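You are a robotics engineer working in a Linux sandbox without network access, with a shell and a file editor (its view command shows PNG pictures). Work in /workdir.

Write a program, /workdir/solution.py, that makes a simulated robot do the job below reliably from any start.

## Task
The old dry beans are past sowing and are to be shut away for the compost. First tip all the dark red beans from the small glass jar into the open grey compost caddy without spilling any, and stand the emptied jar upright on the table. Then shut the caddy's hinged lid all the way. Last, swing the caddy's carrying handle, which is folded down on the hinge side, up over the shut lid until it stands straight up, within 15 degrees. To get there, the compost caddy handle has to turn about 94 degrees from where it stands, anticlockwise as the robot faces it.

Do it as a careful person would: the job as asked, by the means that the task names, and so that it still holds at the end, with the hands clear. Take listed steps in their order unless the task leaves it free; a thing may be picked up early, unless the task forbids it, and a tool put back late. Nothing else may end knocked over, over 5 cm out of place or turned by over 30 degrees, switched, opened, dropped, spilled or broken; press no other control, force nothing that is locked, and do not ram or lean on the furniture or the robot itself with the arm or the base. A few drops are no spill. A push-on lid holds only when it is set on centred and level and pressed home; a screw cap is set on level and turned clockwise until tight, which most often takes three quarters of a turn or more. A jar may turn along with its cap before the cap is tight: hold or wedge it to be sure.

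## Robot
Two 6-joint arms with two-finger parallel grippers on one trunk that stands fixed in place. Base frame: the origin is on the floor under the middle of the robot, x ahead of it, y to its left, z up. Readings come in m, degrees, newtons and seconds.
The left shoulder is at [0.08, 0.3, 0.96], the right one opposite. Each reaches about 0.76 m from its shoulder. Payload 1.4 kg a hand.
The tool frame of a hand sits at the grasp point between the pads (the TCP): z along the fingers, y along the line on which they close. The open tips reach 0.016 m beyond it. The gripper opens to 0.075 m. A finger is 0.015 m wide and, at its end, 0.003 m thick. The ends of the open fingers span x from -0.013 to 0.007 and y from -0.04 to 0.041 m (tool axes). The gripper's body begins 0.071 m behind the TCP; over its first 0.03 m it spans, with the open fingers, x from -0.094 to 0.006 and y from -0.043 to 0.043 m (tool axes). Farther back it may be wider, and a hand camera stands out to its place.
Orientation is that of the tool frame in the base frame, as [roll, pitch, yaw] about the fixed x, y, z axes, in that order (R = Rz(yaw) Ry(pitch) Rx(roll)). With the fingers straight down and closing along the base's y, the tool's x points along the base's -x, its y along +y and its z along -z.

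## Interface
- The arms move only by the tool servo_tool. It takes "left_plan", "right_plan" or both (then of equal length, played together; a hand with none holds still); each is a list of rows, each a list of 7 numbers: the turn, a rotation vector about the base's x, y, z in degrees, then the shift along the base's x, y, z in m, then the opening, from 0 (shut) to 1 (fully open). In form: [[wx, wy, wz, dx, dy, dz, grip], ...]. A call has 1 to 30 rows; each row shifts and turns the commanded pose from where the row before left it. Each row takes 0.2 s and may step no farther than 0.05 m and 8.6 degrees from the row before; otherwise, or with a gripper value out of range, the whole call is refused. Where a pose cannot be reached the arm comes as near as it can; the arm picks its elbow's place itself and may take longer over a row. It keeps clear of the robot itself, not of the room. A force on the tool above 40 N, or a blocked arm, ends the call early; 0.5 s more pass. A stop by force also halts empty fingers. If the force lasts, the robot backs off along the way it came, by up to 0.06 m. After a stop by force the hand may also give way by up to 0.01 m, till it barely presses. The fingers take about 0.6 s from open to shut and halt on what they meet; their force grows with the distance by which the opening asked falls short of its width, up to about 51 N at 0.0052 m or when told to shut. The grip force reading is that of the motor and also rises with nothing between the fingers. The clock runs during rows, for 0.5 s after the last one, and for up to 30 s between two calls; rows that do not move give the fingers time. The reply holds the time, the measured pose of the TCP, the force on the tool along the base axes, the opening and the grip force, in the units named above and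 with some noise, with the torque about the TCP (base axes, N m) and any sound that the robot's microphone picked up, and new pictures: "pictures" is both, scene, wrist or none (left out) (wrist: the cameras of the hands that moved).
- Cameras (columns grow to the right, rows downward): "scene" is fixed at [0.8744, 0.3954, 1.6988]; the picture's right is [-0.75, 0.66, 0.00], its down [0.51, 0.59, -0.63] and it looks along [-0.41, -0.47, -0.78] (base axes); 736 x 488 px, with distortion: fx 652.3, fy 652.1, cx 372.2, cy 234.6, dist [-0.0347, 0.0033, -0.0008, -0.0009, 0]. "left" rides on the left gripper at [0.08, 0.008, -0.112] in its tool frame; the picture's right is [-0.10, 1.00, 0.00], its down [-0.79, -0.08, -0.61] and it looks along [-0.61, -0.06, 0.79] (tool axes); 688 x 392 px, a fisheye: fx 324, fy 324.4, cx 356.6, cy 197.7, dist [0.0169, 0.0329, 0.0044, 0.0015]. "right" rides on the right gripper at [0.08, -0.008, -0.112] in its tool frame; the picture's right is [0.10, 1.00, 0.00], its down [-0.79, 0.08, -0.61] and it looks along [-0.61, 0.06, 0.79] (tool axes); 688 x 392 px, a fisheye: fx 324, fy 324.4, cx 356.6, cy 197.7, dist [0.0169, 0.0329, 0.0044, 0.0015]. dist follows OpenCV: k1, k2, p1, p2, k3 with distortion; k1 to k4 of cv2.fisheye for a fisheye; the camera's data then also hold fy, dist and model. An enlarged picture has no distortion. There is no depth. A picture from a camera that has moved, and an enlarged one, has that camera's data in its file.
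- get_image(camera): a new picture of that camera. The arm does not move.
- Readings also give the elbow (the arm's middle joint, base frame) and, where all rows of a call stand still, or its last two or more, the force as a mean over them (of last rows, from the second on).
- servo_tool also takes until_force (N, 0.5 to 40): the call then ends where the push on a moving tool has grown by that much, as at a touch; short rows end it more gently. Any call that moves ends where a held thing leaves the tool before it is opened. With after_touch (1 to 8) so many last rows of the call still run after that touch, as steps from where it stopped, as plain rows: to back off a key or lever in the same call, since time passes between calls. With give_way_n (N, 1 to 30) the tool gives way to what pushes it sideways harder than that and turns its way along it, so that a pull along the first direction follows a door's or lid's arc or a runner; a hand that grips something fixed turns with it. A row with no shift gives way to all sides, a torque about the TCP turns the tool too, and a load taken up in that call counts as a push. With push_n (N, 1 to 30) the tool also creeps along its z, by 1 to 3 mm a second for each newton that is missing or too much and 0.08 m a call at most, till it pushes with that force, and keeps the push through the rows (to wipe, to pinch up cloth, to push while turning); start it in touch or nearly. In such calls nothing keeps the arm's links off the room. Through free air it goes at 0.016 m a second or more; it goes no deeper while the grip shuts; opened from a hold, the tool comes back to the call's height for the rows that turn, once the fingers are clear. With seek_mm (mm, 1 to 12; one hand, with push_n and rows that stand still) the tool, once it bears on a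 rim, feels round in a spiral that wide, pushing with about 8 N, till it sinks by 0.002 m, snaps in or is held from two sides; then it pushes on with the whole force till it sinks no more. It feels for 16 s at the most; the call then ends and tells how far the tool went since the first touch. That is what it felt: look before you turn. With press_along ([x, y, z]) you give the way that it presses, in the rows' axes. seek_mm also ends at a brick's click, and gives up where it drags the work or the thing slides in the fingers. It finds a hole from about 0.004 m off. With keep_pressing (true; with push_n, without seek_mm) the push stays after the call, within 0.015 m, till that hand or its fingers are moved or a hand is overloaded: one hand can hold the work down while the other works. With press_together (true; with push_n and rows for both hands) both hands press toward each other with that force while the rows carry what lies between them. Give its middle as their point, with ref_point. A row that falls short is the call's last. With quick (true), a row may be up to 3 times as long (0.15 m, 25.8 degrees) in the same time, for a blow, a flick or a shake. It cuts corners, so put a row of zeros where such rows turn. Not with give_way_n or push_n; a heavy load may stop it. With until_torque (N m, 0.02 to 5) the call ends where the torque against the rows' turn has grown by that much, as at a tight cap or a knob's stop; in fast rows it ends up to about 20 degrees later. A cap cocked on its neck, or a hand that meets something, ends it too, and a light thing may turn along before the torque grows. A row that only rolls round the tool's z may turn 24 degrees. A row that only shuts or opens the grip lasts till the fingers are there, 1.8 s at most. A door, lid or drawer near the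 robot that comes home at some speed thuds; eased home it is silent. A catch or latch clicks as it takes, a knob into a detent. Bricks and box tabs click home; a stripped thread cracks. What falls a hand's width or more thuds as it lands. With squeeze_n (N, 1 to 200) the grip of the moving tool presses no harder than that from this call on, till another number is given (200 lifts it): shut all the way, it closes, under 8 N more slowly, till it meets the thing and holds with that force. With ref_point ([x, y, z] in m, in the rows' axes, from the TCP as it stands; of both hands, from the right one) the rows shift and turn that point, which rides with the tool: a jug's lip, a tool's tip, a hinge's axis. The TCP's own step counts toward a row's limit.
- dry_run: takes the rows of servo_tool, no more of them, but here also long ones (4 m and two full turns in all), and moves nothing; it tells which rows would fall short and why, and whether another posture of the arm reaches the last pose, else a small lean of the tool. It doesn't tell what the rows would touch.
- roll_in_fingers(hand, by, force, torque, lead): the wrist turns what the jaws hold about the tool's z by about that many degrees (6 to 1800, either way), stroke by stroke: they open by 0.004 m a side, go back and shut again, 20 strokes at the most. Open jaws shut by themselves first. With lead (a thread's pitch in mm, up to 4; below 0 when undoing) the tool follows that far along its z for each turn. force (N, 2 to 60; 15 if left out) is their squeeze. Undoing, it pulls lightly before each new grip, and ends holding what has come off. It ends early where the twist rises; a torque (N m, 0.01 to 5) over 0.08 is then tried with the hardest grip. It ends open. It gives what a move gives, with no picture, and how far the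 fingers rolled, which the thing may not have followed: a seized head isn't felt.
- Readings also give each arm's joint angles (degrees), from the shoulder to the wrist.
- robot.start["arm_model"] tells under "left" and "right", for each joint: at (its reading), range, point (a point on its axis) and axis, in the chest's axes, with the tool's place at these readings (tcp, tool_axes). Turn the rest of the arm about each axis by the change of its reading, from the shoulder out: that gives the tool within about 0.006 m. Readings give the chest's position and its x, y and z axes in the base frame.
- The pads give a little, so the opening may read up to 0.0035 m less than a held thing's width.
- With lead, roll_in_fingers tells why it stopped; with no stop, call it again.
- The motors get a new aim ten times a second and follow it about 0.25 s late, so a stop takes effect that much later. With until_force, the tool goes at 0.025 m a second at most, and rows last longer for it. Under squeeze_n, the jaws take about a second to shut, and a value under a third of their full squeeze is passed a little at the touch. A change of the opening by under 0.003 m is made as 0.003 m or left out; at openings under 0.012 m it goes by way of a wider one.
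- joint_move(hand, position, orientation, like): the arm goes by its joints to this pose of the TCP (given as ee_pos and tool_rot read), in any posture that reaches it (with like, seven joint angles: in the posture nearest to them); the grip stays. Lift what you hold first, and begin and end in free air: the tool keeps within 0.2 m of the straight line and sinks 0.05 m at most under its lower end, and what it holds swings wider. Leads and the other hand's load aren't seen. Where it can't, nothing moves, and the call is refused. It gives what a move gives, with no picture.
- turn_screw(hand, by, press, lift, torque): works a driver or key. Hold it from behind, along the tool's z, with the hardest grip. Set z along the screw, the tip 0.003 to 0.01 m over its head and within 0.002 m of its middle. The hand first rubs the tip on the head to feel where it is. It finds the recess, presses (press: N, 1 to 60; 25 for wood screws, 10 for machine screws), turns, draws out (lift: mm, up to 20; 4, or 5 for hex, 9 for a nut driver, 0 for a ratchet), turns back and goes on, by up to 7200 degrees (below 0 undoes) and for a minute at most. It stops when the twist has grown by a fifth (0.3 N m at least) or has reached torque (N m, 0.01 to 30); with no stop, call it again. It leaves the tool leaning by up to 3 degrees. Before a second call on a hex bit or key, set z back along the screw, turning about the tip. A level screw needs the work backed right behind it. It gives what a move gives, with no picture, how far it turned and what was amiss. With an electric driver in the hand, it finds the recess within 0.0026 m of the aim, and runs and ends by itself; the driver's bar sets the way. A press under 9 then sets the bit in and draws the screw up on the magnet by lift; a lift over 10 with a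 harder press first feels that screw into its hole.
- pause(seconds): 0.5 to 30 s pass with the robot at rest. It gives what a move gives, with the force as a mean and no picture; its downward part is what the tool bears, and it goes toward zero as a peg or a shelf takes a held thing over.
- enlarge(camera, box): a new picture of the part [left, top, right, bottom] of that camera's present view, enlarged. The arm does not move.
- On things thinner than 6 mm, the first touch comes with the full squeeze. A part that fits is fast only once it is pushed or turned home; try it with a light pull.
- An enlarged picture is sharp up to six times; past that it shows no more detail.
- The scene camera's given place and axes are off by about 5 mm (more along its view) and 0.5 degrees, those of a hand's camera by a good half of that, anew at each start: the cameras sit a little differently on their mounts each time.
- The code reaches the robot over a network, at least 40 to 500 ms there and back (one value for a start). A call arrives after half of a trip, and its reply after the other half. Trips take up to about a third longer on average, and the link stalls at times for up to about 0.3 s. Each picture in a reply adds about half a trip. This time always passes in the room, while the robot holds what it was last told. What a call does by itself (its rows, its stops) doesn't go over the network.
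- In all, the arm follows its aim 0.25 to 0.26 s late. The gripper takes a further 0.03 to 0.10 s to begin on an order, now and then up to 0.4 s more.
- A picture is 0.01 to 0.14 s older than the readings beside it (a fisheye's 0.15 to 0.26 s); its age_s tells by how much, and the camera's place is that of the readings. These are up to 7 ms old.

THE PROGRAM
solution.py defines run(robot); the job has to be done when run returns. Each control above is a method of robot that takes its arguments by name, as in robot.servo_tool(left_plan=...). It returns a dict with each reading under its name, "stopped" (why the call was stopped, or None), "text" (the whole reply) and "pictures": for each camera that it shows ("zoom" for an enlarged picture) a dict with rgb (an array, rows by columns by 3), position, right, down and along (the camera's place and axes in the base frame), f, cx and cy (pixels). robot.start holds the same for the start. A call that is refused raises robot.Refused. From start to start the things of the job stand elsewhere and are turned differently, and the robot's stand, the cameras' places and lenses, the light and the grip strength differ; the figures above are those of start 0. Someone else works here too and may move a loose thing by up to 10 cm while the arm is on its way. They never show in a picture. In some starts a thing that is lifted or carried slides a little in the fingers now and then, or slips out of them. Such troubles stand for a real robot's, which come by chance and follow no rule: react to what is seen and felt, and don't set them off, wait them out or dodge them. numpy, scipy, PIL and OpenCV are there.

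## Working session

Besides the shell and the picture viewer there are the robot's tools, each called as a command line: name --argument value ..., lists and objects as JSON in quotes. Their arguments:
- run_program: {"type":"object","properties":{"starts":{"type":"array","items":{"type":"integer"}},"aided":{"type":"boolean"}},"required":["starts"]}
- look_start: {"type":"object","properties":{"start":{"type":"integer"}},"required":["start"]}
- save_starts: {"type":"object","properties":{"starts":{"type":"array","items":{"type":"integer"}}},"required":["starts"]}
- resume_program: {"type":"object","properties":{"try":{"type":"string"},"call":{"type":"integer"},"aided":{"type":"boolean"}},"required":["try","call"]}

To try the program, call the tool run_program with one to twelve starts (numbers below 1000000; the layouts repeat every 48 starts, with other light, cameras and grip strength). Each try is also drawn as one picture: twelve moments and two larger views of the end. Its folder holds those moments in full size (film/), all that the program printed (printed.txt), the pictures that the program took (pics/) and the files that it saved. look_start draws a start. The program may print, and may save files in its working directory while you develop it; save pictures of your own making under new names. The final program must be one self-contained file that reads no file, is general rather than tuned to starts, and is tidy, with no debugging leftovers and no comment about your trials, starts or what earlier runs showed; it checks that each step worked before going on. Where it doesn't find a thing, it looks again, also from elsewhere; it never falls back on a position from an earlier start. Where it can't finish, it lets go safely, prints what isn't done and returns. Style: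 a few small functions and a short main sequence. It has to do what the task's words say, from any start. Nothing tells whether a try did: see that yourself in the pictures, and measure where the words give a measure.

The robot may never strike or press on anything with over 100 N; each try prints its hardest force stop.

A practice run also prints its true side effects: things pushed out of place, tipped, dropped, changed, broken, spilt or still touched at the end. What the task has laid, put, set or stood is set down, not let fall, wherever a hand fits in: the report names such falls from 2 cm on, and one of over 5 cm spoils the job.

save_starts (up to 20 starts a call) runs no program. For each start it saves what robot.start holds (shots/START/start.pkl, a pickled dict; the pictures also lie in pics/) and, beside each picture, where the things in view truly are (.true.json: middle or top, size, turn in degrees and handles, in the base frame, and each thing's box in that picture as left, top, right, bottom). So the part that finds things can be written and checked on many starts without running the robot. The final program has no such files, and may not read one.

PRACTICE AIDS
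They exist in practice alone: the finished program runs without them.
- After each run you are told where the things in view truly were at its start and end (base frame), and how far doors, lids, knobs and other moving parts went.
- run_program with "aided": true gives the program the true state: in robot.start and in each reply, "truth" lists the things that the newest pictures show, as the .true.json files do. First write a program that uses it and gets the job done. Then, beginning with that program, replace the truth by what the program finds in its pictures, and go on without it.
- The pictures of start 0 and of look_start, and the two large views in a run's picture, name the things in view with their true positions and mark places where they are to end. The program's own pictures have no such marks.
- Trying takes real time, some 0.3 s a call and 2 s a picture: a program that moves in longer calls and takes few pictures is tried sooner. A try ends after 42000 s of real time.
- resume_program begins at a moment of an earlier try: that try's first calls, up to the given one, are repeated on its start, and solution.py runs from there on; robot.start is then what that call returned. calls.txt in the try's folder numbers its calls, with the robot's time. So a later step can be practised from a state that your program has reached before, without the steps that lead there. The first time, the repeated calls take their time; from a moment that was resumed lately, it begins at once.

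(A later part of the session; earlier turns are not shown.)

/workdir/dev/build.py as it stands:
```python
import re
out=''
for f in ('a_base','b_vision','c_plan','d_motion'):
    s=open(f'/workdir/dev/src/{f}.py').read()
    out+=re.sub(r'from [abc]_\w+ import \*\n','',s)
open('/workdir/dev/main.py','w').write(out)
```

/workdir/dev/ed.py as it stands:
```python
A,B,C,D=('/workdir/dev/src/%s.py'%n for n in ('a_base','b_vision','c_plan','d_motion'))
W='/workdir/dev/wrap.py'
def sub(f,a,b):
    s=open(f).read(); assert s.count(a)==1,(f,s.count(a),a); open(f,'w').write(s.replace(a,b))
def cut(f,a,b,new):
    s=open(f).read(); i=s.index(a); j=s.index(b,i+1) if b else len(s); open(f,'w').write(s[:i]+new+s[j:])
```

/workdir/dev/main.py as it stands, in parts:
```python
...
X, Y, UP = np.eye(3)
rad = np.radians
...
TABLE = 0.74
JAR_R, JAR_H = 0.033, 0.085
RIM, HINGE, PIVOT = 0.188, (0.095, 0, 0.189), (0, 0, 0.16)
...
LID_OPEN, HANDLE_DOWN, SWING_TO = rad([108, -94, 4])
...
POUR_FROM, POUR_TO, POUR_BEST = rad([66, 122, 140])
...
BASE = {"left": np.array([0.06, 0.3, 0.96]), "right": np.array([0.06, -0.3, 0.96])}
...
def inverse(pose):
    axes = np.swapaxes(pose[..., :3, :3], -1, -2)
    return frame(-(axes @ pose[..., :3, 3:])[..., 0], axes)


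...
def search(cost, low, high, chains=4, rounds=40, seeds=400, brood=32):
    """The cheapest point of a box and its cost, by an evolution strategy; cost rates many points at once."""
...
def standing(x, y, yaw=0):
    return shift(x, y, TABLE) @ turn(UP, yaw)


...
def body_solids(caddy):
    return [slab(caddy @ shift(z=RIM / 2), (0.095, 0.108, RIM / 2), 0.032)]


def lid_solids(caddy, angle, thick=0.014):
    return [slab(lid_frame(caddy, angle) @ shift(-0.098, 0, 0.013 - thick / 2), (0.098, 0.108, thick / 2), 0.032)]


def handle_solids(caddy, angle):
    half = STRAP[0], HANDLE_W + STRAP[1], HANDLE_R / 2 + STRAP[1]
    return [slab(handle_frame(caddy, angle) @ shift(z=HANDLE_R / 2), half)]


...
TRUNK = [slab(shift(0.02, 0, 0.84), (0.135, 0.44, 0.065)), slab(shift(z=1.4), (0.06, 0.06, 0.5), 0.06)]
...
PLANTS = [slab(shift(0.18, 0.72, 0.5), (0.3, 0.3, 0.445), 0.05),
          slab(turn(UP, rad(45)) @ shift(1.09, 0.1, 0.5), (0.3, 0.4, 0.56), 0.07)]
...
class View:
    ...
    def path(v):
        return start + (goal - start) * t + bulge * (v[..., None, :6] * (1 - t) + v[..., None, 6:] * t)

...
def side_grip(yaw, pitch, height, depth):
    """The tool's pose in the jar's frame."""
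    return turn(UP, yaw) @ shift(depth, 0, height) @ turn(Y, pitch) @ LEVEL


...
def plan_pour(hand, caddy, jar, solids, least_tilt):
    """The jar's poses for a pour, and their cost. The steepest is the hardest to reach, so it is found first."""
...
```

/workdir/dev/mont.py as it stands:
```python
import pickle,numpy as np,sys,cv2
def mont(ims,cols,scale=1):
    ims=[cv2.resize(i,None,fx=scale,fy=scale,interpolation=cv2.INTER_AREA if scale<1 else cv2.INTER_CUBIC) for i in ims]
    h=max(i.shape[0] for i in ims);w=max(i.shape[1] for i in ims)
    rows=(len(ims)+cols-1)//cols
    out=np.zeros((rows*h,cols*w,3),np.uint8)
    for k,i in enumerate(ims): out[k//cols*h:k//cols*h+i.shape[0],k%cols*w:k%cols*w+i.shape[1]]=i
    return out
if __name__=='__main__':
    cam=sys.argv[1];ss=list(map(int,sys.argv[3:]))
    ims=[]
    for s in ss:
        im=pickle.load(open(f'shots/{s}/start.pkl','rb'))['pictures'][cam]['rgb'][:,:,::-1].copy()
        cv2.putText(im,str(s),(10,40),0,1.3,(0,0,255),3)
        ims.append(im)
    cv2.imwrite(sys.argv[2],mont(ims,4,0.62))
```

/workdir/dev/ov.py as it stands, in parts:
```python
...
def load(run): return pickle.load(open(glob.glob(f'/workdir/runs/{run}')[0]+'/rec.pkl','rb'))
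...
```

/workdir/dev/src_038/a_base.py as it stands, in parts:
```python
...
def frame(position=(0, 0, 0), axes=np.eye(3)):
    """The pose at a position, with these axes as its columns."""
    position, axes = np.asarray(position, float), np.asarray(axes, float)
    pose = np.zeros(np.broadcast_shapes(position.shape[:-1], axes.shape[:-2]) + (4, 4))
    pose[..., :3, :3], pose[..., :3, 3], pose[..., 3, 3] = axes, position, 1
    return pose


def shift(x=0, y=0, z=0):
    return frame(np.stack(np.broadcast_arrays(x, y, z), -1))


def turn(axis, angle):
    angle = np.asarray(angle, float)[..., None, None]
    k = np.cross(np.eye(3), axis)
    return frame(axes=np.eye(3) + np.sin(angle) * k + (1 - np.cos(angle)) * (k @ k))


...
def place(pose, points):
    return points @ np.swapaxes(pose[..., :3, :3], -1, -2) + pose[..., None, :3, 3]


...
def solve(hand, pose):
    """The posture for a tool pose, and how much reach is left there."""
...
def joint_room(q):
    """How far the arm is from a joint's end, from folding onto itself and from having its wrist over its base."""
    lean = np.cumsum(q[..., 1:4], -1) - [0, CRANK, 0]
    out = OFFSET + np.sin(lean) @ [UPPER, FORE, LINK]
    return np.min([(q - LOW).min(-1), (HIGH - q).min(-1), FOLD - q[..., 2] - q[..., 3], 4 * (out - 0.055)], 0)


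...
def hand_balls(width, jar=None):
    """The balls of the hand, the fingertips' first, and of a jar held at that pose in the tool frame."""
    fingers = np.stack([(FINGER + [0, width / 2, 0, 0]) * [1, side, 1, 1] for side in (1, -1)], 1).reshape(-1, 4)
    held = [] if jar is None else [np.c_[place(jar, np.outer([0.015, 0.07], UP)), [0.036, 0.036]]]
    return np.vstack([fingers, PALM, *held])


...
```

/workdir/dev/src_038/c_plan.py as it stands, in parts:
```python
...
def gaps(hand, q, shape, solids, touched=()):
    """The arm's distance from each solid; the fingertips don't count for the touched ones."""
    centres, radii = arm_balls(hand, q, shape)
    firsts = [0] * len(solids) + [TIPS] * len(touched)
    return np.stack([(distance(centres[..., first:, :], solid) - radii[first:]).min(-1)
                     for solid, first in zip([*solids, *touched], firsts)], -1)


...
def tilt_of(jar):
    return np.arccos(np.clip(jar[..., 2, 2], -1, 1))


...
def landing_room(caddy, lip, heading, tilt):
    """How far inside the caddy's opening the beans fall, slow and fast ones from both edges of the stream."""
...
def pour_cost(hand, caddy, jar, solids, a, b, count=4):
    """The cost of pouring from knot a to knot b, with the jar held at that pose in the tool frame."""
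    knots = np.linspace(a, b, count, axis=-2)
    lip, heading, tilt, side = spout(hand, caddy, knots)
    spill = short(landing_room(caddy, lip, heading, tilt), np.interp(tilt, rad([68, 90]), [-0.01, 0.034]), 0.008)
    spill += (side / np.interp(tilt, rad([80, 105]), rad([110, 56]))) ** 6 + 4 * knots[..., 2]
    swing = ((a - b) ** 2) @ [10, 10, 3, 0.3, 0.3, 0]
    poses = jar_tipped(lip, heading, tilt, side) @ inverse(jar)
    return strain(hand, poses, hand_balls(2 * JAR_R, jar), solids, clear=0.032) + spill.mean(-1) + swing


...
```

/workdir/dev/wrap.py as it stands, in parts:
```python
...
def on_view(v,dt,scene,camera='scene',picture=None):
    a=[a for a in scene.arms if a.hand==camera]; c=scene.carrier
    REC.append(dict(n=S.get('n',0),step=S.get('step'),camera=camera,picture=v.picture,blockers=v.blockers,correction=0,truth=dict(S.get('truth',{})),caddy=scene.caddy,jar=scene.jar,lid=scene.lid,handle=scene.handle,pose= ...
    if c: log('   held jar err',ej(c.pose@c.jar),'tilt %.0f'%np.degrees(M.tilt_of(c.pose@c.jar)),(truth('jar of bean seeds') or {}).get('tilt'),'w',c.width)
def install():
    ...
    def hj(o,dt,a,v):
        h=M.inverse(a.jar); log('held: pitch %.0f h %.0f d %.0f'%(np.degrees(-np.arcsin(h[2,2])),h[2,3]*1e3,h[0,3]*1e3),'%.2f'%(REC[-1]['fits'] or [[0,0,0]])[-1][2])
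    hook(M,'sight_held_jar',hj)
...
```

View /workdir/runs/038_start289/film.png

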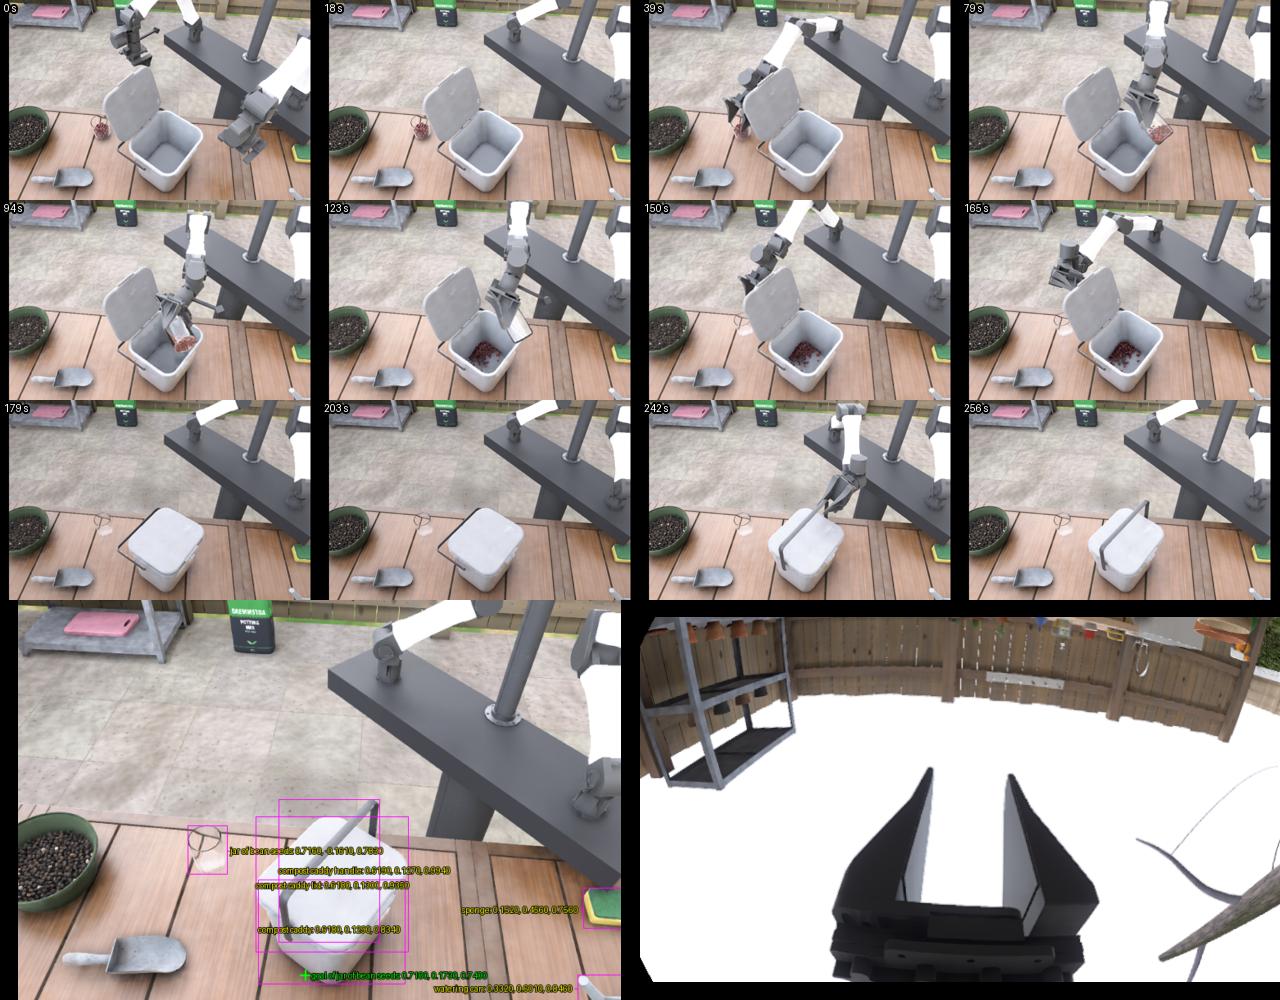

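```bash
cd /workdir/dev; python pg.py 038_start289 | cut -c1-220; cat > g23.py <<'E'
"""replan a recorded pour several times: g23.py RUN n"""
from ov import *
import main as M, time
np.set_printoptions(precision=0)
run=sys.argv[1]; R=load(run)
r=[r for r in R if r['held'] is not None and r['camera']!='scene'][0]; r2=R[R.index(r)+1] if False else None
i=[k for k,x in enumerate(R) if x is r][0]
nxt=R[i+2]; jar=inverse(nxt['pose'])@nxt['held']; h=r['camera']; caddy=r['caddy']
hh=inverse(jar); print('pitch %.0f h %.0f d %.0f'%(np.degrees(-np.arcsin(hh[2,2])),hh[2,3]*1e3,hh[0,3]*1e3))
so=body_solids(caddy)+lid_solids(caddy,LID_OPEN)+handle_solids(caddy,HANDLE_DOWN)+TRUNK+PLANTS
ok=M.knots_up_to
def kk(last,leg):
    k=ok(last,leg); print('   last',np.r_[last[:3]*1e3,np.degrees(last[3:])],'%.1f'%leg(last,last,1),'legs',leg(k[:-1],k[1:]).round(1).tolist(),'side',np.degrees(k[:,4]),'tilt %.0f'%np.degrees(k[-1,5])); return k
M.knots_up_to=kk
for s in range(int(sys.argv[2])):
    t=time.time(); p=M.plan_pour(h,caddy,jar,so,POUR_TO); print('%.1f'%p[1],'%.0fs'%(time.time()-t))
E
OMP_NUM_THREADS=1 python g23.py 038_start289 3
```

```text
038_start289 view 30 seen-true [ 1. -2.  1.] [[ 6.  5. 15.]] lid top [[ 0.  3. 15.]]
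27 tilt 64 q [ 43.  49.  52.  12. -15.  80.] lid gap 61 ball 21 [-78. -49. -64.  18.] in lid [-90. -84. -80.] jar read-true [ 3. -0. 16.]
28 tilt 64 q [ 43.  50.  53.  11. -15.  80.] lid gap 61 ball 21 [-78. -49. -64.  18.] in lid [-83. -84. -80.] jar read-true [ 3. -0. 16.]
31 tilt 81 q [ 42.  55.  47.   7. -13.  96.] lid gap 63 ball 21 [-78. -49. -64.  18.] in lid [-60. -64. -82.] jar read-true [ 3. -4. 15.]
32 tilt 94 q [ 40.  58.  42.  12. -11. 114.] lid gap 59 ball 37 [ -82.    0. -110.   20.] in lid [-114.  -84.  -80.] jar read-true [-0. -3. 14.]
33 tilt 99 q [ 44.  58.  49.  -4. -31. 117.] lid gap 70 ball 37 [ -82.    0. -110.   20.] in lid [ -94. -101.  -91.] jar read-true [-4. -5. 15.]
34 tilt 100 q [ 44.  58.  49.  -4. -31. 117.] lid gap 71 ball 37 [ -82.    0. -110.   20.] in lid [ -95. -101.  -92.] jar read-true [-4. -5. 15.]
35 tilt 100 q [ 44.  57.  49.  -5. -31. 117.] lid gap 73 ball 20 [-78.  49. -64.  18.] in lid [-144.  -49.  -92.] jar read-true [-4. -6. 16.]
36 tilt 107 q [ 46.  61.  43. -12. -45. 115.] lid gap 81 ball 20 [-78.  49. -64.  18.] in lid [-160.  -67. -100.] jar read-true [-7. -8. 13.]
37 tilt 124 q [ 48.  69.  36. -28. -63. 117.] lid gap 76 ball 20 [-78.  49. -64.  18.] in lid [-143.  -98.  -95.] jar read-true [-9. -9. 10.]
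38 tilt 137 q [ 49.  72.  35. -43. -69. 117.] lid gap 70 ball 20 [-78.  49. -64.  18.] in lid [-134. -117.  -89.] jar read-true [-10.  -8.   7.]
39 tilt 137 q [ 49.  72.  35. -43. -69. 117.] lid gap 70 ball 20 [-78.  49. -64.  18.] in lid [-134. -117.  -89.] jar read-true [-10.  -9.   7.]
pitch 27 h 64 d 6
   last [-22. -45.  86.  36.  53. 122.] 18.2 legs [2.0, 5.5, 5.7, 11.1] side [89. 88. 75. 57. 54.] tilt 122
   last [ -13.  -11.  121. -108.  -72.  140.] 8.1 legs [0.5, 1.0, 6.1, 10.4] side [-74. -71. -62. -82. -74.] tilt 140
   last [-22. -46.  86.  36.  53. 122.] 18.2 legs [5.8, 6.7, 4.4, 11.1] side [87. 58. 51. 57. 52.] tilt 122
   last [ -13.  -11.  121. -107.  -72.  140.] 8.1 legs [0.5, 1.0, 6.1, 10.3] side [-74. -72. -61. -82. -74.] tilt 140
   last [-22. -46.  85.  36.  53. 122.] 18.2 legs [2.1, 7.8, 5.7, 11.3] side [89. 83. 64. 57. 52.] tilt 122
   last [ -13.  -11.  121. -107.  -72.  140.] 8.1 legs [0.5, 1.0, 6.0, 10.3] side [-74. -72. -61. -83. -75.] tilt 140
   last [-22. -45.  85.  36.  53. 122.] 18.2 legs [2.1, 5.5, 5.6, 11.2] side [89. 87. 75. 58. 53.] tilt 122
   last [ -14.  -11.  121. -108.  -72.  140.] 8.1 legs [0.5, 1.0, 6.1, 10.5] side [-74. -72. -61. -83. -75.] tilt 140
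10.3 16s
   last [-23. -45.  85.  36.  53. 122.] 18.2 legs [5.9, 6.8, 4.4, 11.0] side [87. 59. 50. 57. 53.] tilt 122
   last [ -14.  -11.  121. -108.  -72.  140.] 8.1 legs [0.5, 1.0, 6.1, 10.3] side [-74. -72. -61. -83. -75.] tilt 140
   last [-22. -46.  86.  36.  53. 122.] 18.2 legs [5.8, 6.7, 4.4, 11.1] side [87. 58. 50. 57. 54.] tilt 122
   last [ -14.  -12.  122. -108.  -72.  140.] 8.1 legs [0.5, 1.0, 6.1, 10.3] side [-74. -71. -61. -82. -75.] tilt 140
   last [-22. -46.  86.  36.  53. 122.] 18.2 legs [5.8, 6.8, 4.4, 11.1] side [87. 58. 51. 57. 53.] tilt 122
   last [ -13.  -11.  121. -107.  -72.  140.] 8.1 legs [0.5, 1.0, 6.0, 10.3] side [-75. -72. -61. -82. -75.] tilt 140
   last [-22. -46.  85.  36.  53. 122.] 18.2 legs [5.9, 6.7, 4.4, 11.1] side [87. 58. 51. 57. 54.] tilt 122
   last [ -14.  -12.  121. -108.  -72.  140.] 8.1 legs [0.5, 1.0, 6.0, 10.4] side [-74. -72. -61. -83. -75.] tilt 140
10.3 17s
   last [-22. -46.  85.  36.  53. 122.] 18.2 legs [3.1, 6.5, 5.8, 11.4] side [89. 86. 72. 57. 51.] tilt 122
   last [ -14.  -11.  121. -108.  -72.  140.] 8.1 legs [0.5, 1.0, 6.0, 10.2] side [-75. -72. -61. -82. -73.] tilt 140
   last [-23. -46.  86.  36.  53. 122.] 18.2 legs [5.8, 6.8, 4.3, 11.2] side [87. 59. 51. 57. 53.] tilt 122
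   last [ -14.  -11.  121. -108.  -72.  140.] 8.1 legs [0.5, 1.0, 6.0, 10.3] side [-74. -71. -62. -82. -75.] tilt 140
   last [-22. -46.  86.  36.  53. 122.] 18.2 legs [5.8, 6.8, 4.3, 11.1] side [86. 59. 51. 57. 52.] tilt 122
   last [ -14.  -11.  121. -108.  -72.  140.] 8.1 legs [0.5, 1.0, 6.1, 10.4] side [-74. -72. -61. -83. -74.] tilt 140
   last [-22. -46.  86.  36.  53. 122.] 18.2 legs [2.1, 5.6, 5.5, 11.1] side [90. 88. 73. 57. 53.] tilt 122
   last [ -13.  -11.  121. -107.  -72.  140.] 8.1 legs [0.5, 1.0, 6.0, 10.3] side [-75. -71. -61. -82. -76.] tilt 140
10.2 18s
```

View /workdir/runs/038_start289/film/04_94s.png

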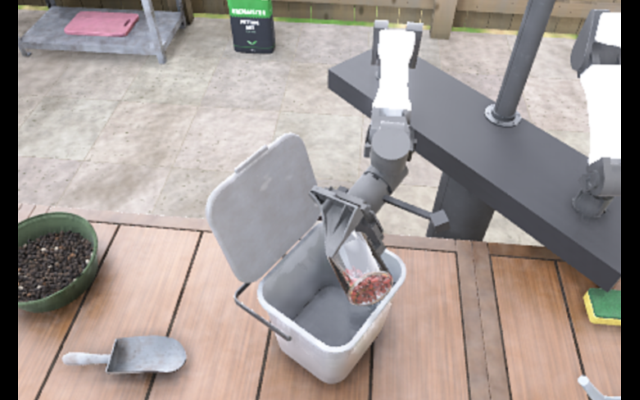

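```bash
cd /workdir/dev; for d in ../runs/03[0-8]_*; do [ -f $d/log.txt ] || continue; s=${d##*start}; grep -B1 plan_pour $d/log.txt | tr '\n' ' ' | sed -E 's/ *[0-9.]+ held: //; s/ [0-9.]+ +[0-9.]+ plan_pour/ pour/' | awk -v s="${d##*/} L$((s%48))" '{ if ($8+0>2.4) print s, $0}' | cut -c1-130; done; python - <<'E'
import pickle,numpy as np,sys
sys.path.insert(0,'.')
from main import *
L=pickle.load(open('layouts.pkl','rb'))
print(type(L), L[0].keys() if isinstance(L,(list,dict)) else '')
for k in (1,3,11,13,19,26,27,30,32,39,43,44):
    l=L[k]; c=l['caddy']; print(k,c[:2,3].round(3),'yaw %.0f'%np.degrees(np.arctan2(c[1,0],c[0,0])),'jar',l['jar'][:2,3].round(3),'R %.3f L %.3f'%tuple(np.linalg.norm(c[:2,3]-BASE[h][:2]) for h in('right','left')),'jar from L %.3f'%np.linalg.norm(l['jar'][:2,3]-BASE['left'][:2]))
E
```

```text
030_start122 L26 pitch 23 h 63 d -1 pour 2.6 to 123 side [-72. -72. -55. -44. -46.] gap 35 --  75.8 held: pitch 23 h 64 d -0 1.12 
030_start91 L43 pitch 23 h 65 d 4 pour 3.6 to 122 side [-76. -56. -47. -47. -52.] gap 27 
030_start97 L1 pitch 23 h 66 d 3 pour 5.4 to 122 side [81. 78. 67. 53. 55.] gap 27 
032_start115 L19 pitch 18 h 62 d 1 pour 3.3 to 128 side [-73. -72. -65. -51. -45.] gap 27 
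032_start122 L26 pitch 24 h 61 d -1 pour 2.6 to 122 side [-73. -71. -56. -44. -46.] gap 36 
032_start128 L32 pitch 20 h 64 d -0 pour 3.4 to 122 side [-64. -60. -50. -50. -53.] gap 28 
032_start139 L43 pitch 24 h 65 d -1 pour 2.6 to 122 side [-71. -71. -56. -44. -47.] gap 36 
032_start91 L43 pitch 24 h 63 d 1 pour 3.5 to 122 side [-76. -79. -65. -48. -50.] gap 28 -- 172.9 held: pitch 23 h 67 d 6 1.12 172
033_start107 L11 pitch 15 h 68 d -3 pour 4.9 to 122 side [86. 85. 72. 55. 56.] gap 35 
033_start115 L19 pitch 18 h 64 d 1 pour 4.1 to 128 side [-76. -74. -67. -53. -46.] gap 30 
033_start123 L27 pitch 22 h 63 d 2 pour 5.5 to 122 side [-84. -85. -72. -54. -55.] gap 31 
033_start126 L30 pitch 27 h 65 d 1 pour 6.1 to 122 side [80. 75. 67. 57. 44.] gap 31 --  99.5 held: pitch 24 h 67 d 4 1.07  99.5 p
033_start135 L39 pitch 19 h 63 d 1 pour 3.3 to 122 side [64. 61. 53. 50. 53.] gap 41 
033_start139 L43 pitch 23 h 65 d 2 pour 2.8 to 122 side [-74. -75. -59. -45. -48.] gap 39 
033_start145 L1 pitch 24 h 65 d 4 pour 6.5 to 122 side [84. 82. 69. 54. 54.] gap 31 
033_start170 L26 pitch 22 h 62 d -3 pour 2.8 to 123 side [-75. -74. -59. -44. -48.] gap 38 
033_start176 L32 pitch 21 h 63 d -5 pour 4.4 to 122 side [-64. -57. -47. -47. -53.] gap 32 
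033_start99 L3 pitch 20 h 61 d -7 pour 5.0 to 122 side [80. 80. 70. 53. 52.] gap 34 
038_start289 L1 pitch 27 h 64 d 6 pour 10.2 to 140 side [-75. -72. -61. -82. -73.] gap 40 
038_start290 L2 pitch 31 h 60 d 4 pour 3.9 to 122 side [52. 46. 60. 45. 43.] gap 32 
038_start291 L3 pitch 20 h 65 d -0 pour 4.0 to 122 side [76. 77. 66. 48. 50.] gap 35 
038_start299 L11 pitch 22 h 67 d 5 pour 6.1 to 122 side [84. 82. 70. 53. 57.] gap 29 
<class 'dict'> dict_keys(['jar', 'caddy', 'q', 'things'])Traceback (most recent call last):
  File "<stdin>", line 7, in <module>
IndexError: too many indices for array: array is 1-dimensional, but 2 were indexed
```

```bash
cd /workdir/dev; tail -22 dry.py | cut -c1-250; cat > g24.py <<'E'
"""cost of the steepest knot by grip, for hard layouts"""
import pickle,numpy as np,sys,time
sys.path.insert(0,'.')
from main import *
import main as M
L=pickle.load(open('layouts.pkl','rb'))
def cad(l): return standing(*l['caddy'])
def best(h,c,jar,tilt=POUR_TO):
    so=body_solids(c)+lid_solids(c,LID_OPEN)+handle_solids(c,HANDLE_DOWN)+TRUNK+PLANTS
    leg=partial(pour_cost,h,c,jar,so); out=[]
    for sign in (1,-1):
        ends = np.sort(sign * np.array([[0.3, 0], [2, 1.4]]), axis=0)
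        last,p = search(lambda v: leg(v, v, 1)+((POUR_BEST-v[...,5])/rad(16))**2, [-0.07, -0.07, 0.03, *ends[0], tilt],[0.07, 0.07, 0.2, *ends[1], POUR_BEST], chains=4, rounds=40)
        out.append(p)
    return out
if __name__=='__main__':
  G=[(24,62,0),(27,64,6),(18,62,0),(12,62,0),(30,62,0),(24,50,0),(24,74,0),(24,62,-10),(24,62,-20)]
  print(G)
  for k in map(int,sys.argv[1:]):
    l=L[k]; c=cad(l); j=np.array(l['jar'])
    print(k,c[:2,3].round(2),'yaw %.0f'%np.degrees(l['caddy'][2]),'R %.2f L %.2f'%tuple(np.linalg.norm(c[:2,3]-BASE[h][:2]) for h in('right','left')),'jar L %.2f'%np.linalg.norm(j[:2]-BASE['left'][:2]),
      ' '.join('%.1f/%.1f'%tuple(best('right',c,inverse(side_grip(0,rad(p),h/1e3,d/1e3)))) for p,h,d in G),'| left %.1f/%.1f'%tuple(best('left',c,inverse(side_grip(0,rad(24),.062,0)))),flush=True)
E
export OMP_NUM_THREADS=1; python g24.py 1 3 11 13 19 26 > o0.txt & python g24.py 27 30 32 39 43 44 > o1.txt; wait; cat o0.txt o1.txt
```

```text
def hook(n):
    f=getattr(M,n)
    def g(h,*a):
        o=f(h,*a)
        if o[1]<60 or n=='plan_pour': S['log'].append('%s%s%.1f'%(n[5:7],h[0].upper(),o[1])+('/%.0f'%np.degrees(tilt_of(o[0][-1])) if n=='plan_pour' else '/%.0f'%(o[0][:2,3]@o[0][:2,2]/np.linalg.norm(o[0][:2,2])*1e3) if n=='plan_grasp' else ''))
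        return o
    setattr(M,n,g)
for n in('plan_grasp','plan_pour','plan_nudge','plan_press','plan_swing'): hook(n)
def step(f):
    def g(sc): S['step']=f.__name__; return f(sc)
    g.__name__=f.__name__; return g
M.STEPS[:]=[(step(f),w) for f,w in M.STEPS]
M.print=lambda *a:S['bad'].append(' '.join(a)[:70])
seed,move=int(sys.argv[1]),float(sys.argv[2])
for k in map(int,sys.argv[3:]):
    rng=np.random.default_rng(seed*100+k); l=L[k]; t=time.time(); c=standing(*l['caddy']); j=standing(*l['jar'])
    for _ in range(100*(move>0)):
        a=rng.uniform(0,6.3); j=shift(move*np.cos(a),move*np.sin(a))@standing(*l['jar'])
        if min(distance(j[None,:3,3]+[[0,0,.04]],s_)[0] for s_ in body_solids(c))>.09 and apart(j,standing(*BASE['right'][:2]))<.765: break
    S.update(caddy=c,jar=j,err=rng.normal(size=3)*[.008,.008,0],off=rng.normal(size=3)*[.007,.008,.008]+[.002,.005,.008],log=[],bad=[],step='clear_view')
    b=Bot(l); M.run(b)
    print('L%d'%k,' '.join(S['log']),'|',' '.join('%s%.0f'%(n,g*1e3) for n,g in b.worst.items() if g<(0.0 if 'table' in n or n=='raise:body' else .012)),'|',' '.join('%s%.0f'%x for x in b.elbow.items() if x[1]<35),'%.0fs'%(time.time()-t),*(['\n   BAD
[(24, 62, 0), (27, 64, 6), (18, 62, 0), (12, 62, 0), (30, 62, 0), (24, 50, 0), (24, 74, 0), (24, 62, -10), (24, 62, -20)]
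1 [0.62 0.13] yaw -77 R 0.70 L 0.58 jar L 0.81 7.2/7.8 13.6/7.0 4.3/11.3 3.4/14.4 17.2/5.5 6.9/8.8 7.4/7.0 5.3/7.3 4.1/7.2 | left 0.5/1.2
3 [0.63 0.08] yaw 243 R 0.69 L 0.61 jar L 0.79 4.8/8.7 7.2/8.0 3.6/11.6 3.1/13.1 8.9/6.6 5.1/8.9 4.6/8.5 4.0/8.1 3.6/7.4 | left 0.6/4.2
11 [0.58 0.18] yaw -73 R 0.71 L 0.53 jar L 0.75 8.4/8.6 16.2/8.2 4.8/12.2 3.7/17.3 20.1/6.0 8.1/9.7 8.6/7.7 6.1/8.5 4.6/7.7 | left 0.4/1.0
13 [0.56 0.17] yaw 251 R 0.69 L 0.52 jar L 0.71 5.2/9.2 8.0/8.7 3.9/12.1 3.4/13.8 10.0/7.1 5.6/9.4 5.0/8.9 4.4/8.5 3.9/7.9 | left 0.4/1.3
19 [0.6  0.08] yaw 196 R 0.67 L 0.59 jar L 0.74 7.8/4.1 9.7/5.3 9.5/3.3 6.7/2.7 9.1/5.3 8.2/4.8 7.5/3.5 6.5/3.3 5.9/2.9 | left 0.5/4.2
26 [0.61 0.09] yaw 157 R 0.68 L 0.59 jar L 0.72 5.1/3.3 4.6/4.7 7.4/2.5 8.7/2.0 4.2/5.5 5.5/3.2 4.9/3.3 4.9/2.7 4.8/2.3 | left 1.6/1.3
[(24, 62, 0), (27, 64, 6), (18, 62, 0), (12, 62, 0), (30, 62, 0), (24, 50, 0), (24, 74, 0), (24, 62, -10), (24, 62, -20)]
27 [0.62 0.14] yaw 159 R 0.71 L 0.58 jar L 0.76 8.9/8.5 7.7/16.2 12.5/4.8 21.6/3.7 6.3/24.0 9.8/8.3 8.1/8.6 8.4/6.1 7.9/4.6 | left 1.4/1.0
30 [0.59 0.1 ] yaw 225 R 0.66 L 0.56 jar L 0.81 7.1/14.7 10.4/25.8 5.9/7.1 5.3/5.5 11.0/23.9 7.7/12.9 6.4/19.0 5.7/9.7 4.7/7.6 | left 0.4/4.1
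32 [0.61 0.12] yaw 135 R 0.70 L 0.58 jar L 0.72 5.8/4.5 5.1/7.6 6.2/3.2 3.7/2.7 4.5/9.5 6.5/4.3 5.4/4.7 5.6/3.6 5.4/3.0 | left 2.7/0.5
39 [0.65 0.09] yaw 62 R 0.71 L 0.62 jar L 0.87 9.6/7.6 8.2/8.0 4.8/4.6 3.6/3.6 6.9/6.8 11.0/7.0 8.7/8.2 5.9/5.6 4.4/4.3 | left 2.1/0.9
43 [0.65 0.04] yaw 156 R 0.68 L 0.65 jar L 0.85 5.6/3.6 5.0/5.5 8.2/2.7 11.0/2.2 4.4/6.4 6.1/3.6 5.3/3.7 5.4/2.9 5.2/2.5 | left 6.2/6.1
44 [0.61 0.05] yaw 155 R 0.65 L 0.60 jar L 0.73 4.4/1.8 4.2/2.4 5.1/1.3 4.8/1.0 4.0/2.5 4.4/1.7 4.4/1.9 4.2/1.5 4.2/1.2 | left 1.9/1.9
```

```bash
cd /workdir/dev; python - <<'E'
from ov import *
np.set_printoptions(precision=0)
d='/workdir/runs/038_start289'; C=pickle.load(open(d+'/calls.pkl','rb'))
for c in C[19:50]:
    if c['kind']!='servo_tool': continue
    o=c['o']; h='right'; P=frame(o[h+'_ee_pos'],Rotation.from_euler('xyz',o[h+'_tool_rot'],degrees=True).as_matrix()); j=c['truth']['jar of bean seeds']
    print(c['n'],o['time_s'],len(c['kw'][h+'_plan']),'w',o[h+'_gripper_width'],'f',o[h+'_grip_force'],'F',o[h+'_contact_force'],'jar in tool',place(inverse(P),np.array(j['centre'])[None])[0]*1e3,'tilt',j.get('tilt'),[l for l in o['text'].split('\n') if 'heard' in l], {k:v for k,v in j.items() if k not in('name','centre','size','box','tilt')} if c['n'] in(27,36) else '')
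E
python - <<'E'
from PIL import Image
d='/workdir/runs/038_start289/'
a=Image.open(d+'pics/038_right.png'); b=Image.open(d+'pics/074_scene.png'); c=Image.open(d+'pics/073_right.png'); e=Image.open(d+'pics/059_right.png')
m=Image.new('RGB',(1424,880)); m.paste(a,(0,0)); m.paste(e,(700,0)); m.paste(b,(0,392)); m.paste(c,(736,392)); m.save('/workdir/dev/m0.png')
E
```

```text
20 42.8 3 w 0.0655 f 47.5 F [-8.4, -1.3, 1.2] jar in tool [40. -2.  7.] tilt 0 [] 
22 46.1 12 w 0.0655 f 47.7 F [9.2, 1.7, -5.3] jar in tool [43. -1.  7.] tilt 0 [] 
23 47.1 2 w 0.0655 f 47.5 F [7.9, 1.6, -4.5] jar in tool [43. -2.  7.] tilt 0 [] 
24 48.7 5 w 0.0655 f 47.3 F [11.0, 3.5, -5.2] jar in tool [43. -0.  8.] tilt 0 [] 
26 73.6 23 w 0.0655 f 47.9 F [7.6, 1.6, -1.2] jar in tool [46. -8.  7.] tilt 34 [] 
27 78.8 23 w 0.0648 f 43.4 F [0.2, -0.6, 0.1] jar in tool [ 28. -15.   8.] tilt 64 [] {'yaw': 21.0, 'foot_top_z': [0.954, 1.074]}
28 79.7 2 w 0.0648 f 44.1 F [-6.3, -5.9, -3.2] jar in tool [ 28. -15.   8.] tilt 64 [] 
31 84.7 14 w 0.0648 f 43.4 F [-13.0, -12.3, -4.0] jar in tool [ 27. -14.   9.] tilt 81 [] 
32 88.9 18 w 0.0648 f 43.8 F [4.0, 3.7, -0.7] jar in tool [ 20. -13.  11.] tilt 94 [] 
33 93.0 18 w 0.0648 f 43.5 F [5.3, 3.0, -0.8] jar in tool [ 21. -15.  12.] tilt 99 [] 
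34 94.2 2 w 0.0648 f 44.1 F [8.3, 7.0, -1.5] jar in tool [ 21. -14.  12.] tilt 100 [] 
35 95.3 2 w 0.0648 f 43.6 F [9.6, 7.7, -3.2] jar in tool [ 21. -15.  12.] tilt 100 [] 
36 100.9 25 w 0.0648 f 43.1 F [-6.0, -8.5, -2.1] jar in tool [ 24. -15.  12.] tilt 107 [] {'yaw': -40.0, 'foot_top_z': [1.035, 1.148]}
37 106.5 25 w 0.0648 f 43.1 F [4.5, 5.5, -0.7] jar in tool [ 24. -15.   9.] tilt 124 [] 
38 112.0 25 w 0.0648 f 43.1 F [-1.1, -2.5, -1.6] jar in tool [ 23. -14.  10.] tilt 137 [] 
39 113.8 6 w 0.0648 f 42.8 F [-0.4, -2.1, -1.5] jar in tool [ 24. -14.   9.] tilt 137 [] 
40 118.6 21 w 0.064 f 39.7 F [1.3, 2.9, -2.4] jar in tool [ 23. -15.   7.] tilt 100 [] 
41 123.3 21 w 0.0633 f 46.7 F [4.9, 4.6, -0.8] jar in tool [ 27. -15.   4.] tilt 62 [] 
42 129.1 23 w 0.0633 f 46.4 F [-2.5, -0.6, -0.4] jar in tool [44. -5. -1.] tilt 42 [] 
43 134.0 22 w 0.0629 f 44.0 F [3.6, 1.1, -1.0] jar in tool [43. -2. -2.] tilt 11 [] 
45 136.7 8 w 0.0629 f 43.9 F [-17.4, -3.9, 0.0] jar in tool [41. -1. -4.] tilt 2 [] 
46 137.6 2 w 0.0629 f 43.9 F [-9.3, -1.8, -0.6] jar in tool [42. -1. -5.] tilt 1 [] 
47 138.6 2 w 0.0629 f 43.9 F [0.6, -0.7, -0.7] jar in tool [42. -1. -5.] tilt 1 [] 
48 142.2 15 w 0.0629 f 43.9 F [-9.8, -2.1, 1.0] jar in tool [41. -2. -5.] tilt 2 [] 
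49 143.6 4 w 0.0629 f 44.5 F [3.7, -0.3, 1.3] jar in tool [42. -2. -5.] tilt 1 [] 
50 144.5 2 w 0.0629 f 43.9 F [8.9, 2.3, -0.1] jar in tool [42. -0. -4.] tilt 1 [] 
```

View /workdir/dev/m0.png

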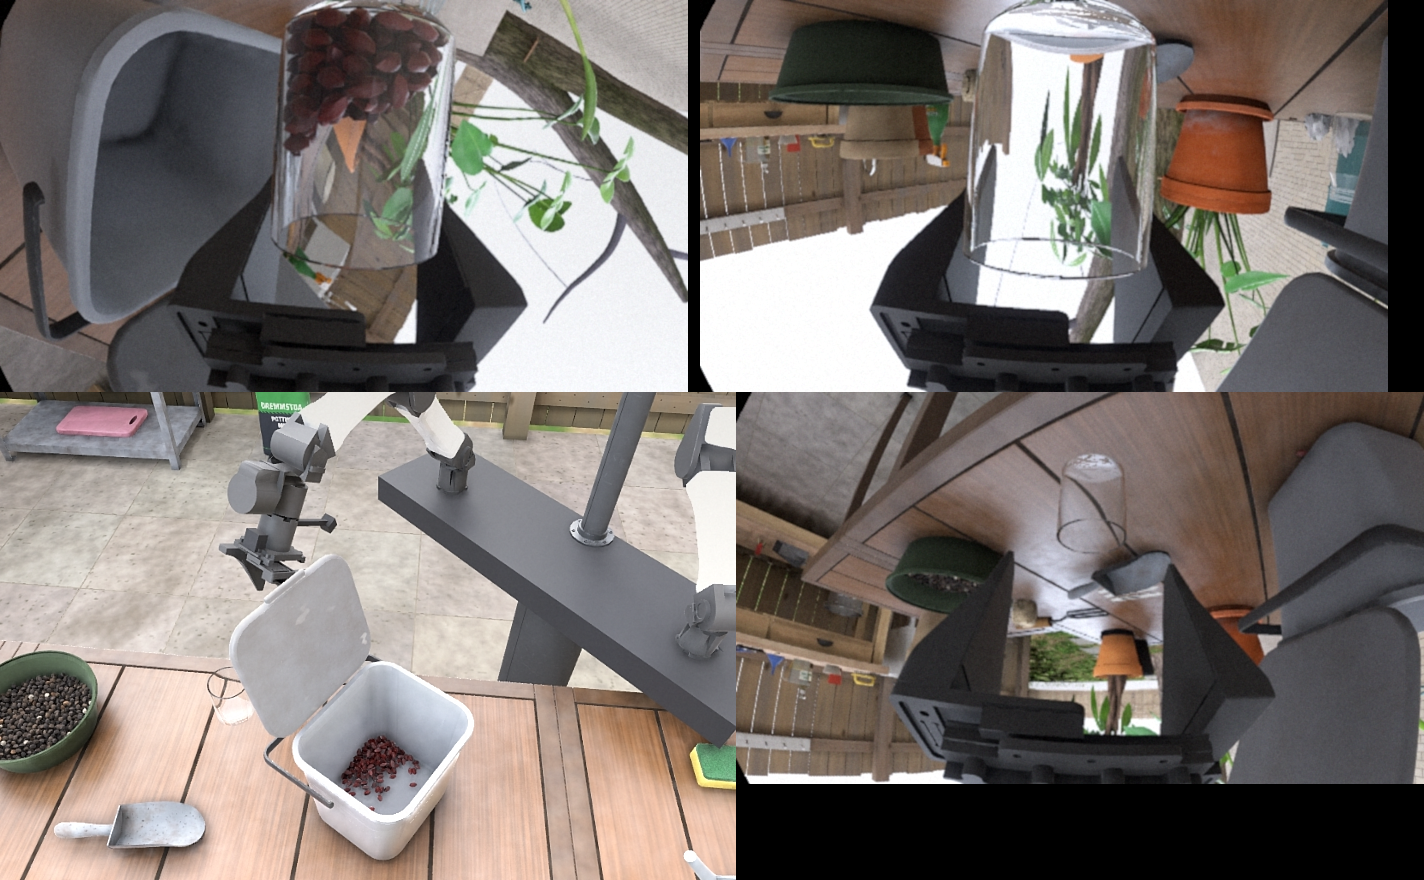

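```bash
cd /workdir/dev; cat > g25.py <<'E'
from g24 import *
G=[(24,62,1),(19,72,-3),(22,72,2),(16,72,-6),(24,72,3)]
print(G)
for k in map(int,sys.argv[1:]):
    c=cad(L[k]); so=body_solids(c)+lid_solids(c,LID_OPEN)+handle_solids(c,HANDLE_DOWN)+TRUNK+PLANTS; out=[]
    for p,h,d in G:
        jars,price=plan_pour('right',c,inverse(side_grip(0,rad(p),h/1e3,d/1e3)),so,POUR_TO); u=jars[:,2,:3]; s=np.degrees(np.arctan2(-u[:,1],-u[:,0]))
        out.append('%.1f(%.0f,%.0f,%.0f)'%(price,s[8],s[12],s[16]))
    print(k,*out,flush=True)
E
export OMP_NUM_THREADS=1; timeout 570 python g25.py 1 11 27 30 19 0 > o0.txt & timeout 570 python g25.py 3 13 32 39 43 5 > o1.txt; wait; cat o0.txt o1.txt; python - <<'E'
import pickle,numpy as np
L=pickle.load(open('/workdir/dev/layouts.pkl','rb'))
print(sorted((round(float(np.hypot(l['caddy'][0]-.06,l['caddy'][1]+.3)),2),k) for k,l in L.items()))
E
```

```text
[(24, 62, 1), (19, 72, -3), (22, 72, 2), (16, 72, -6), (24, 72, 3)]
1 5.7(72,52,54) 4.2(69,51,55) 5.0(69,52,56) 4.1(68,50,55) 6.0(69,53,54)
11 6.5(71,53,56) 5.7(65,50,55) 5.6(71,53,55) 4.5(70,52,55) 6.9(71,53,54)
27 6.8(-72,-54,-55) 4.7(-71,-51,-56) 5.7(-71,-52,-54) 4.6(-70,-53,-55) 6.9(-48,-53,-54)
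30 6.6(68,60,53) 5.4(67,61,51) 5.9(67,59,53) 5.2(66,60,54) 6.3(68,60,51)
19 4.5(-66,-48,-45) 3.1(-64,-51,-45) 3.7(-65,-48,-43) 2.9(-64,-54,-47) 4.1(-65,-46,-42)
0 0.6(30,28,28) 0.8(31,26,26) 0.6(29,26,31) 0.7(32,27,25) 0.7(29,27,32)
[(24, 62, 1), (19, 72, -3), (22, 72, 2), (16, 72, -6), (24, 72, 3)]
3 5.1(69,48,50) 4.2(68,49,51) 4.4(67,46,52) 4.0(67,52,51) 4.6(65,46,51)
13 5.7(70,50,51) 4.7(69,50,51) 5.0(69,47,51) 4.4(69,54,51) 5.0(68,46,51)
32 4.2(-49,-50,-55) 3.9(-67,-48,-54) 3.9(-49,-49,-54) 3.7(-67,-46,-50) 4.3(-50,-50,-54)
39 5.9(-65,-57,-54) 3.9(55,52,52) 5.3(56,54,52) 3.2(54,50,53) 10.1(-62,-81,-77)
43 3.3(-62,-46,-49) 2.9(-62,-45,-48) 3.1(-61,-46,-52) 2.6(-62,-44,-48) 3.3(-59,-47,-51)
5 1.7(39,39,43) 1.6(40,39,42) 1.8(40,39,41) 1.4(40,39,41) 2.0(41,40,43)
[(0.36, 40), (0.51, 28), (0.52, 17), (0.52, 31), (0.52, 34), (0.54, 12), (0.54, 16), (0.54, 42), (0.55, 37), (0.56, 23), (0.56, 38), (0.57, 21), (0.57, 46), (0.58, 24), (0.58, 25), (0.58, 41), (0.59, 9), (0.59, 18), (0.6, 4), (0.6, 6), (0.6, 7), (0.6, 8), (0.6, 33), (0.61, 0), (0.61, 35), (0.62, 10), (0.62, 22), (0.63, 5), (0.64, 36), (0.64, 45), (0.65, 20), (0.65, 29), (0.65, 44), (0.65, 47), (0.66, 15), (0.66, 30), (0.67, 2), (0.67, 19), (0.68, 26), (0.68, 43), (0.69, 3), (0.69, 13), (0.69, 14), (0.7, 1), (0.7, 32), (0.71, 11), (0.71, 27), (0.71, 39)]
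```

```bash
cd /workdir/dev; python - <<'E'
from ed import *
sub(C,"ends = np.sort(sign * np.array([[0.3, 0], [2, 1.4]]), axis=0)","ends = np.sort(sign * np.array([[0.3, 0], [2, 1.05]]), axis=0)")
sub(C,"""    spill += (side / np.interp(tilt, rad([80, 105]), rad([110, 56]))) ** 6 + 4 * knots[..., 2]
""","""    fingers = side / np.interp(tilt, rad([80, 105]), rad([110, 56]))
    spill += fingers**6 + (fingers / 1.15) ** 16 + 4 * knots[..., 2]
""")
E
python build.py; cat > g26.py <<'E'
from g24 import *
np.set_printoptions(precision=0,suppress=True,linewidth=200)
for k,(p,h,d) in ((1,(27,64,6)),(39,(24,72,3)),(11,(27,64,6)),(30,(27,64,6)),(1,(19,72,-3))):
    c=cad(L[k]); so=body_solids(c)+lid_solids(c,LID_OPEN)+handle_solids(c,HANDLE_DOWN)+TRUNK+PLANTS; jar=inverse(side_grip(0,rad(p),h/1e3,d/1e3))
    jars,price=plan_pour('right',c,jar,so,POUR_TO); u=jars[:,2,:3]; s=np.arctan2(-u[:,1],-u[:,0]); q,slack=solve('right',jars@inverse(jar))
    print(k,p,'%.1f'%price,'\n  tilt',np.degrees(tilt_of(jars))[::2],'\n  side',np.degrees(s)[::2],'\n  slack',slack[::2]*1e3,'\n  room',np.degrees(joint_room(q))[::2],'\n  gap',gaps('right',q,hand_balls(.066,jar),so).min(-1)[::2]*1e3)
    lip=(jars@turn(UP,s)@shift(JAR_R,0,JAR_H))[:,:3,3]; ax=jars[:,:3,2]
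    print('  land',landing_room(c,lip,np.arctan2(ax[:,1],ax[:,0]),tilt_of(jars))[::2]*1e3,'\n  height',(lip[::2,2]-TABLE-RIM)*1e3,'q',np.degrees(q[-1]))
E
OMP_NUM_THREADS=1 python g26.py
```

```text
1 27 9.1 
  tilt [ 66.  76.  85.  92.  98. 105. 112. 117. 122.] 
  side [74. 64. 55. 52. 48. 51. 54. 54. 53.] 
  slack [5. 4. 5. 9. 4. 8. 4. 6. 2.] 
  room [7. 6. 2. 2. 2. 3. 1. 1. 0.] 
  gap [30. 28. 30. 29. 33. 37. 39. 34. 32.]
  land [-15.   5.  19.  26.  34.  36.  43.  30.  19.] 
  height [80. 65. 49. 54. 60. 72. 84. 88. 91.] q [  50.   65.   35.   12.  -55. -118.]
39 24 6.4 
  tilt [ 66.  76.  85.  92.  98. 105. 112. 117. 122.] 
  side [-67. -69. -71. -67. -63. -60. -56. -55. -54.] 
  slack [25. 22. 19. 16. 14. 11.  9.  9.  3.] 
  room [23. 21. 19. 17. 15.  9.  2.  1.  1.] 
  gap [46. 50. 46. 43. 41. 42. 41. 38. 35.]
  land [15. 27. 39. 39. 39. 39. 40. 32. 24.] 
  height [75. 70. 65. 69. 73. 79. 86. 89. 92.] q [ 24.  64.  36.  12.  52. 117.]
11 27 10.6 
  tilt [ 66.  76.  85.  92.  98. 105. 112. 117. 122.] 
  side [84. 71. 58. 54. 50. 53. 55. 55. 54.] 
  slack [ 4.  4.  6. 10.  5.  9.  4.  6.  2.] 
  room [6. 6. 2. 2. 2. 3. 1. 1. 0.] 
  gap [32. 27. 30. 28. 34. 34. 38. 34. 30.]
  land [-13.   4.  18.  23.  30.  34.  42.  30.  17.] 
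  height [86. 68. 49. 55. 60. 72. 84. 86. 88.] q [  55.   66.   34.   11.  -55. -118.]
30 27 8.3 
  tilt [ 66.  76.  85.  92.  98. 105. 112. 117. 122.] 
  side [79. 79. 79. 73. 68. 64. 60. 53. 46.] 
  slack [14. 16. 13. 10.  6.  6.  4.  6.  2.] 
  room [15. 17. 15. 12.  8.  8.  4.  1.  1.] 
  gap [43. 44. 42. 40. 37. 36. 35. 28. 31.]
  land [10. 22. 36. 37. 39. 37. 37. 30. 22.] 
  height [182. 188. 195. 191. 187. 190. 194. 171. 148.] q [  52.   56.   35.   27.  -54. -117.]
1 19 4.3 
  tilt [ 66.  76.  85.  92.  98. 105. 112. 117. 122.] 
  side [84. 84. 84. 76. 69. 59. 50. 53. 55.] 
  slack [15. 15. 10.  9.  7. 10.  8. 10.  8.] 
  room [16. 16. 12. 11.  9.  7.  2.  2.  1.] 
  gap [42. 41. 39. 40. 40. 33. 40. 39. 40.]
  land [ 5. 19. 30. 31. 34. 37. 44. 39. 35.] 
  height [215. 206. 198. 175. 153. 114.  75.  82.  89.] q [  49.   60.   41.   12.  -44. -117.]
```

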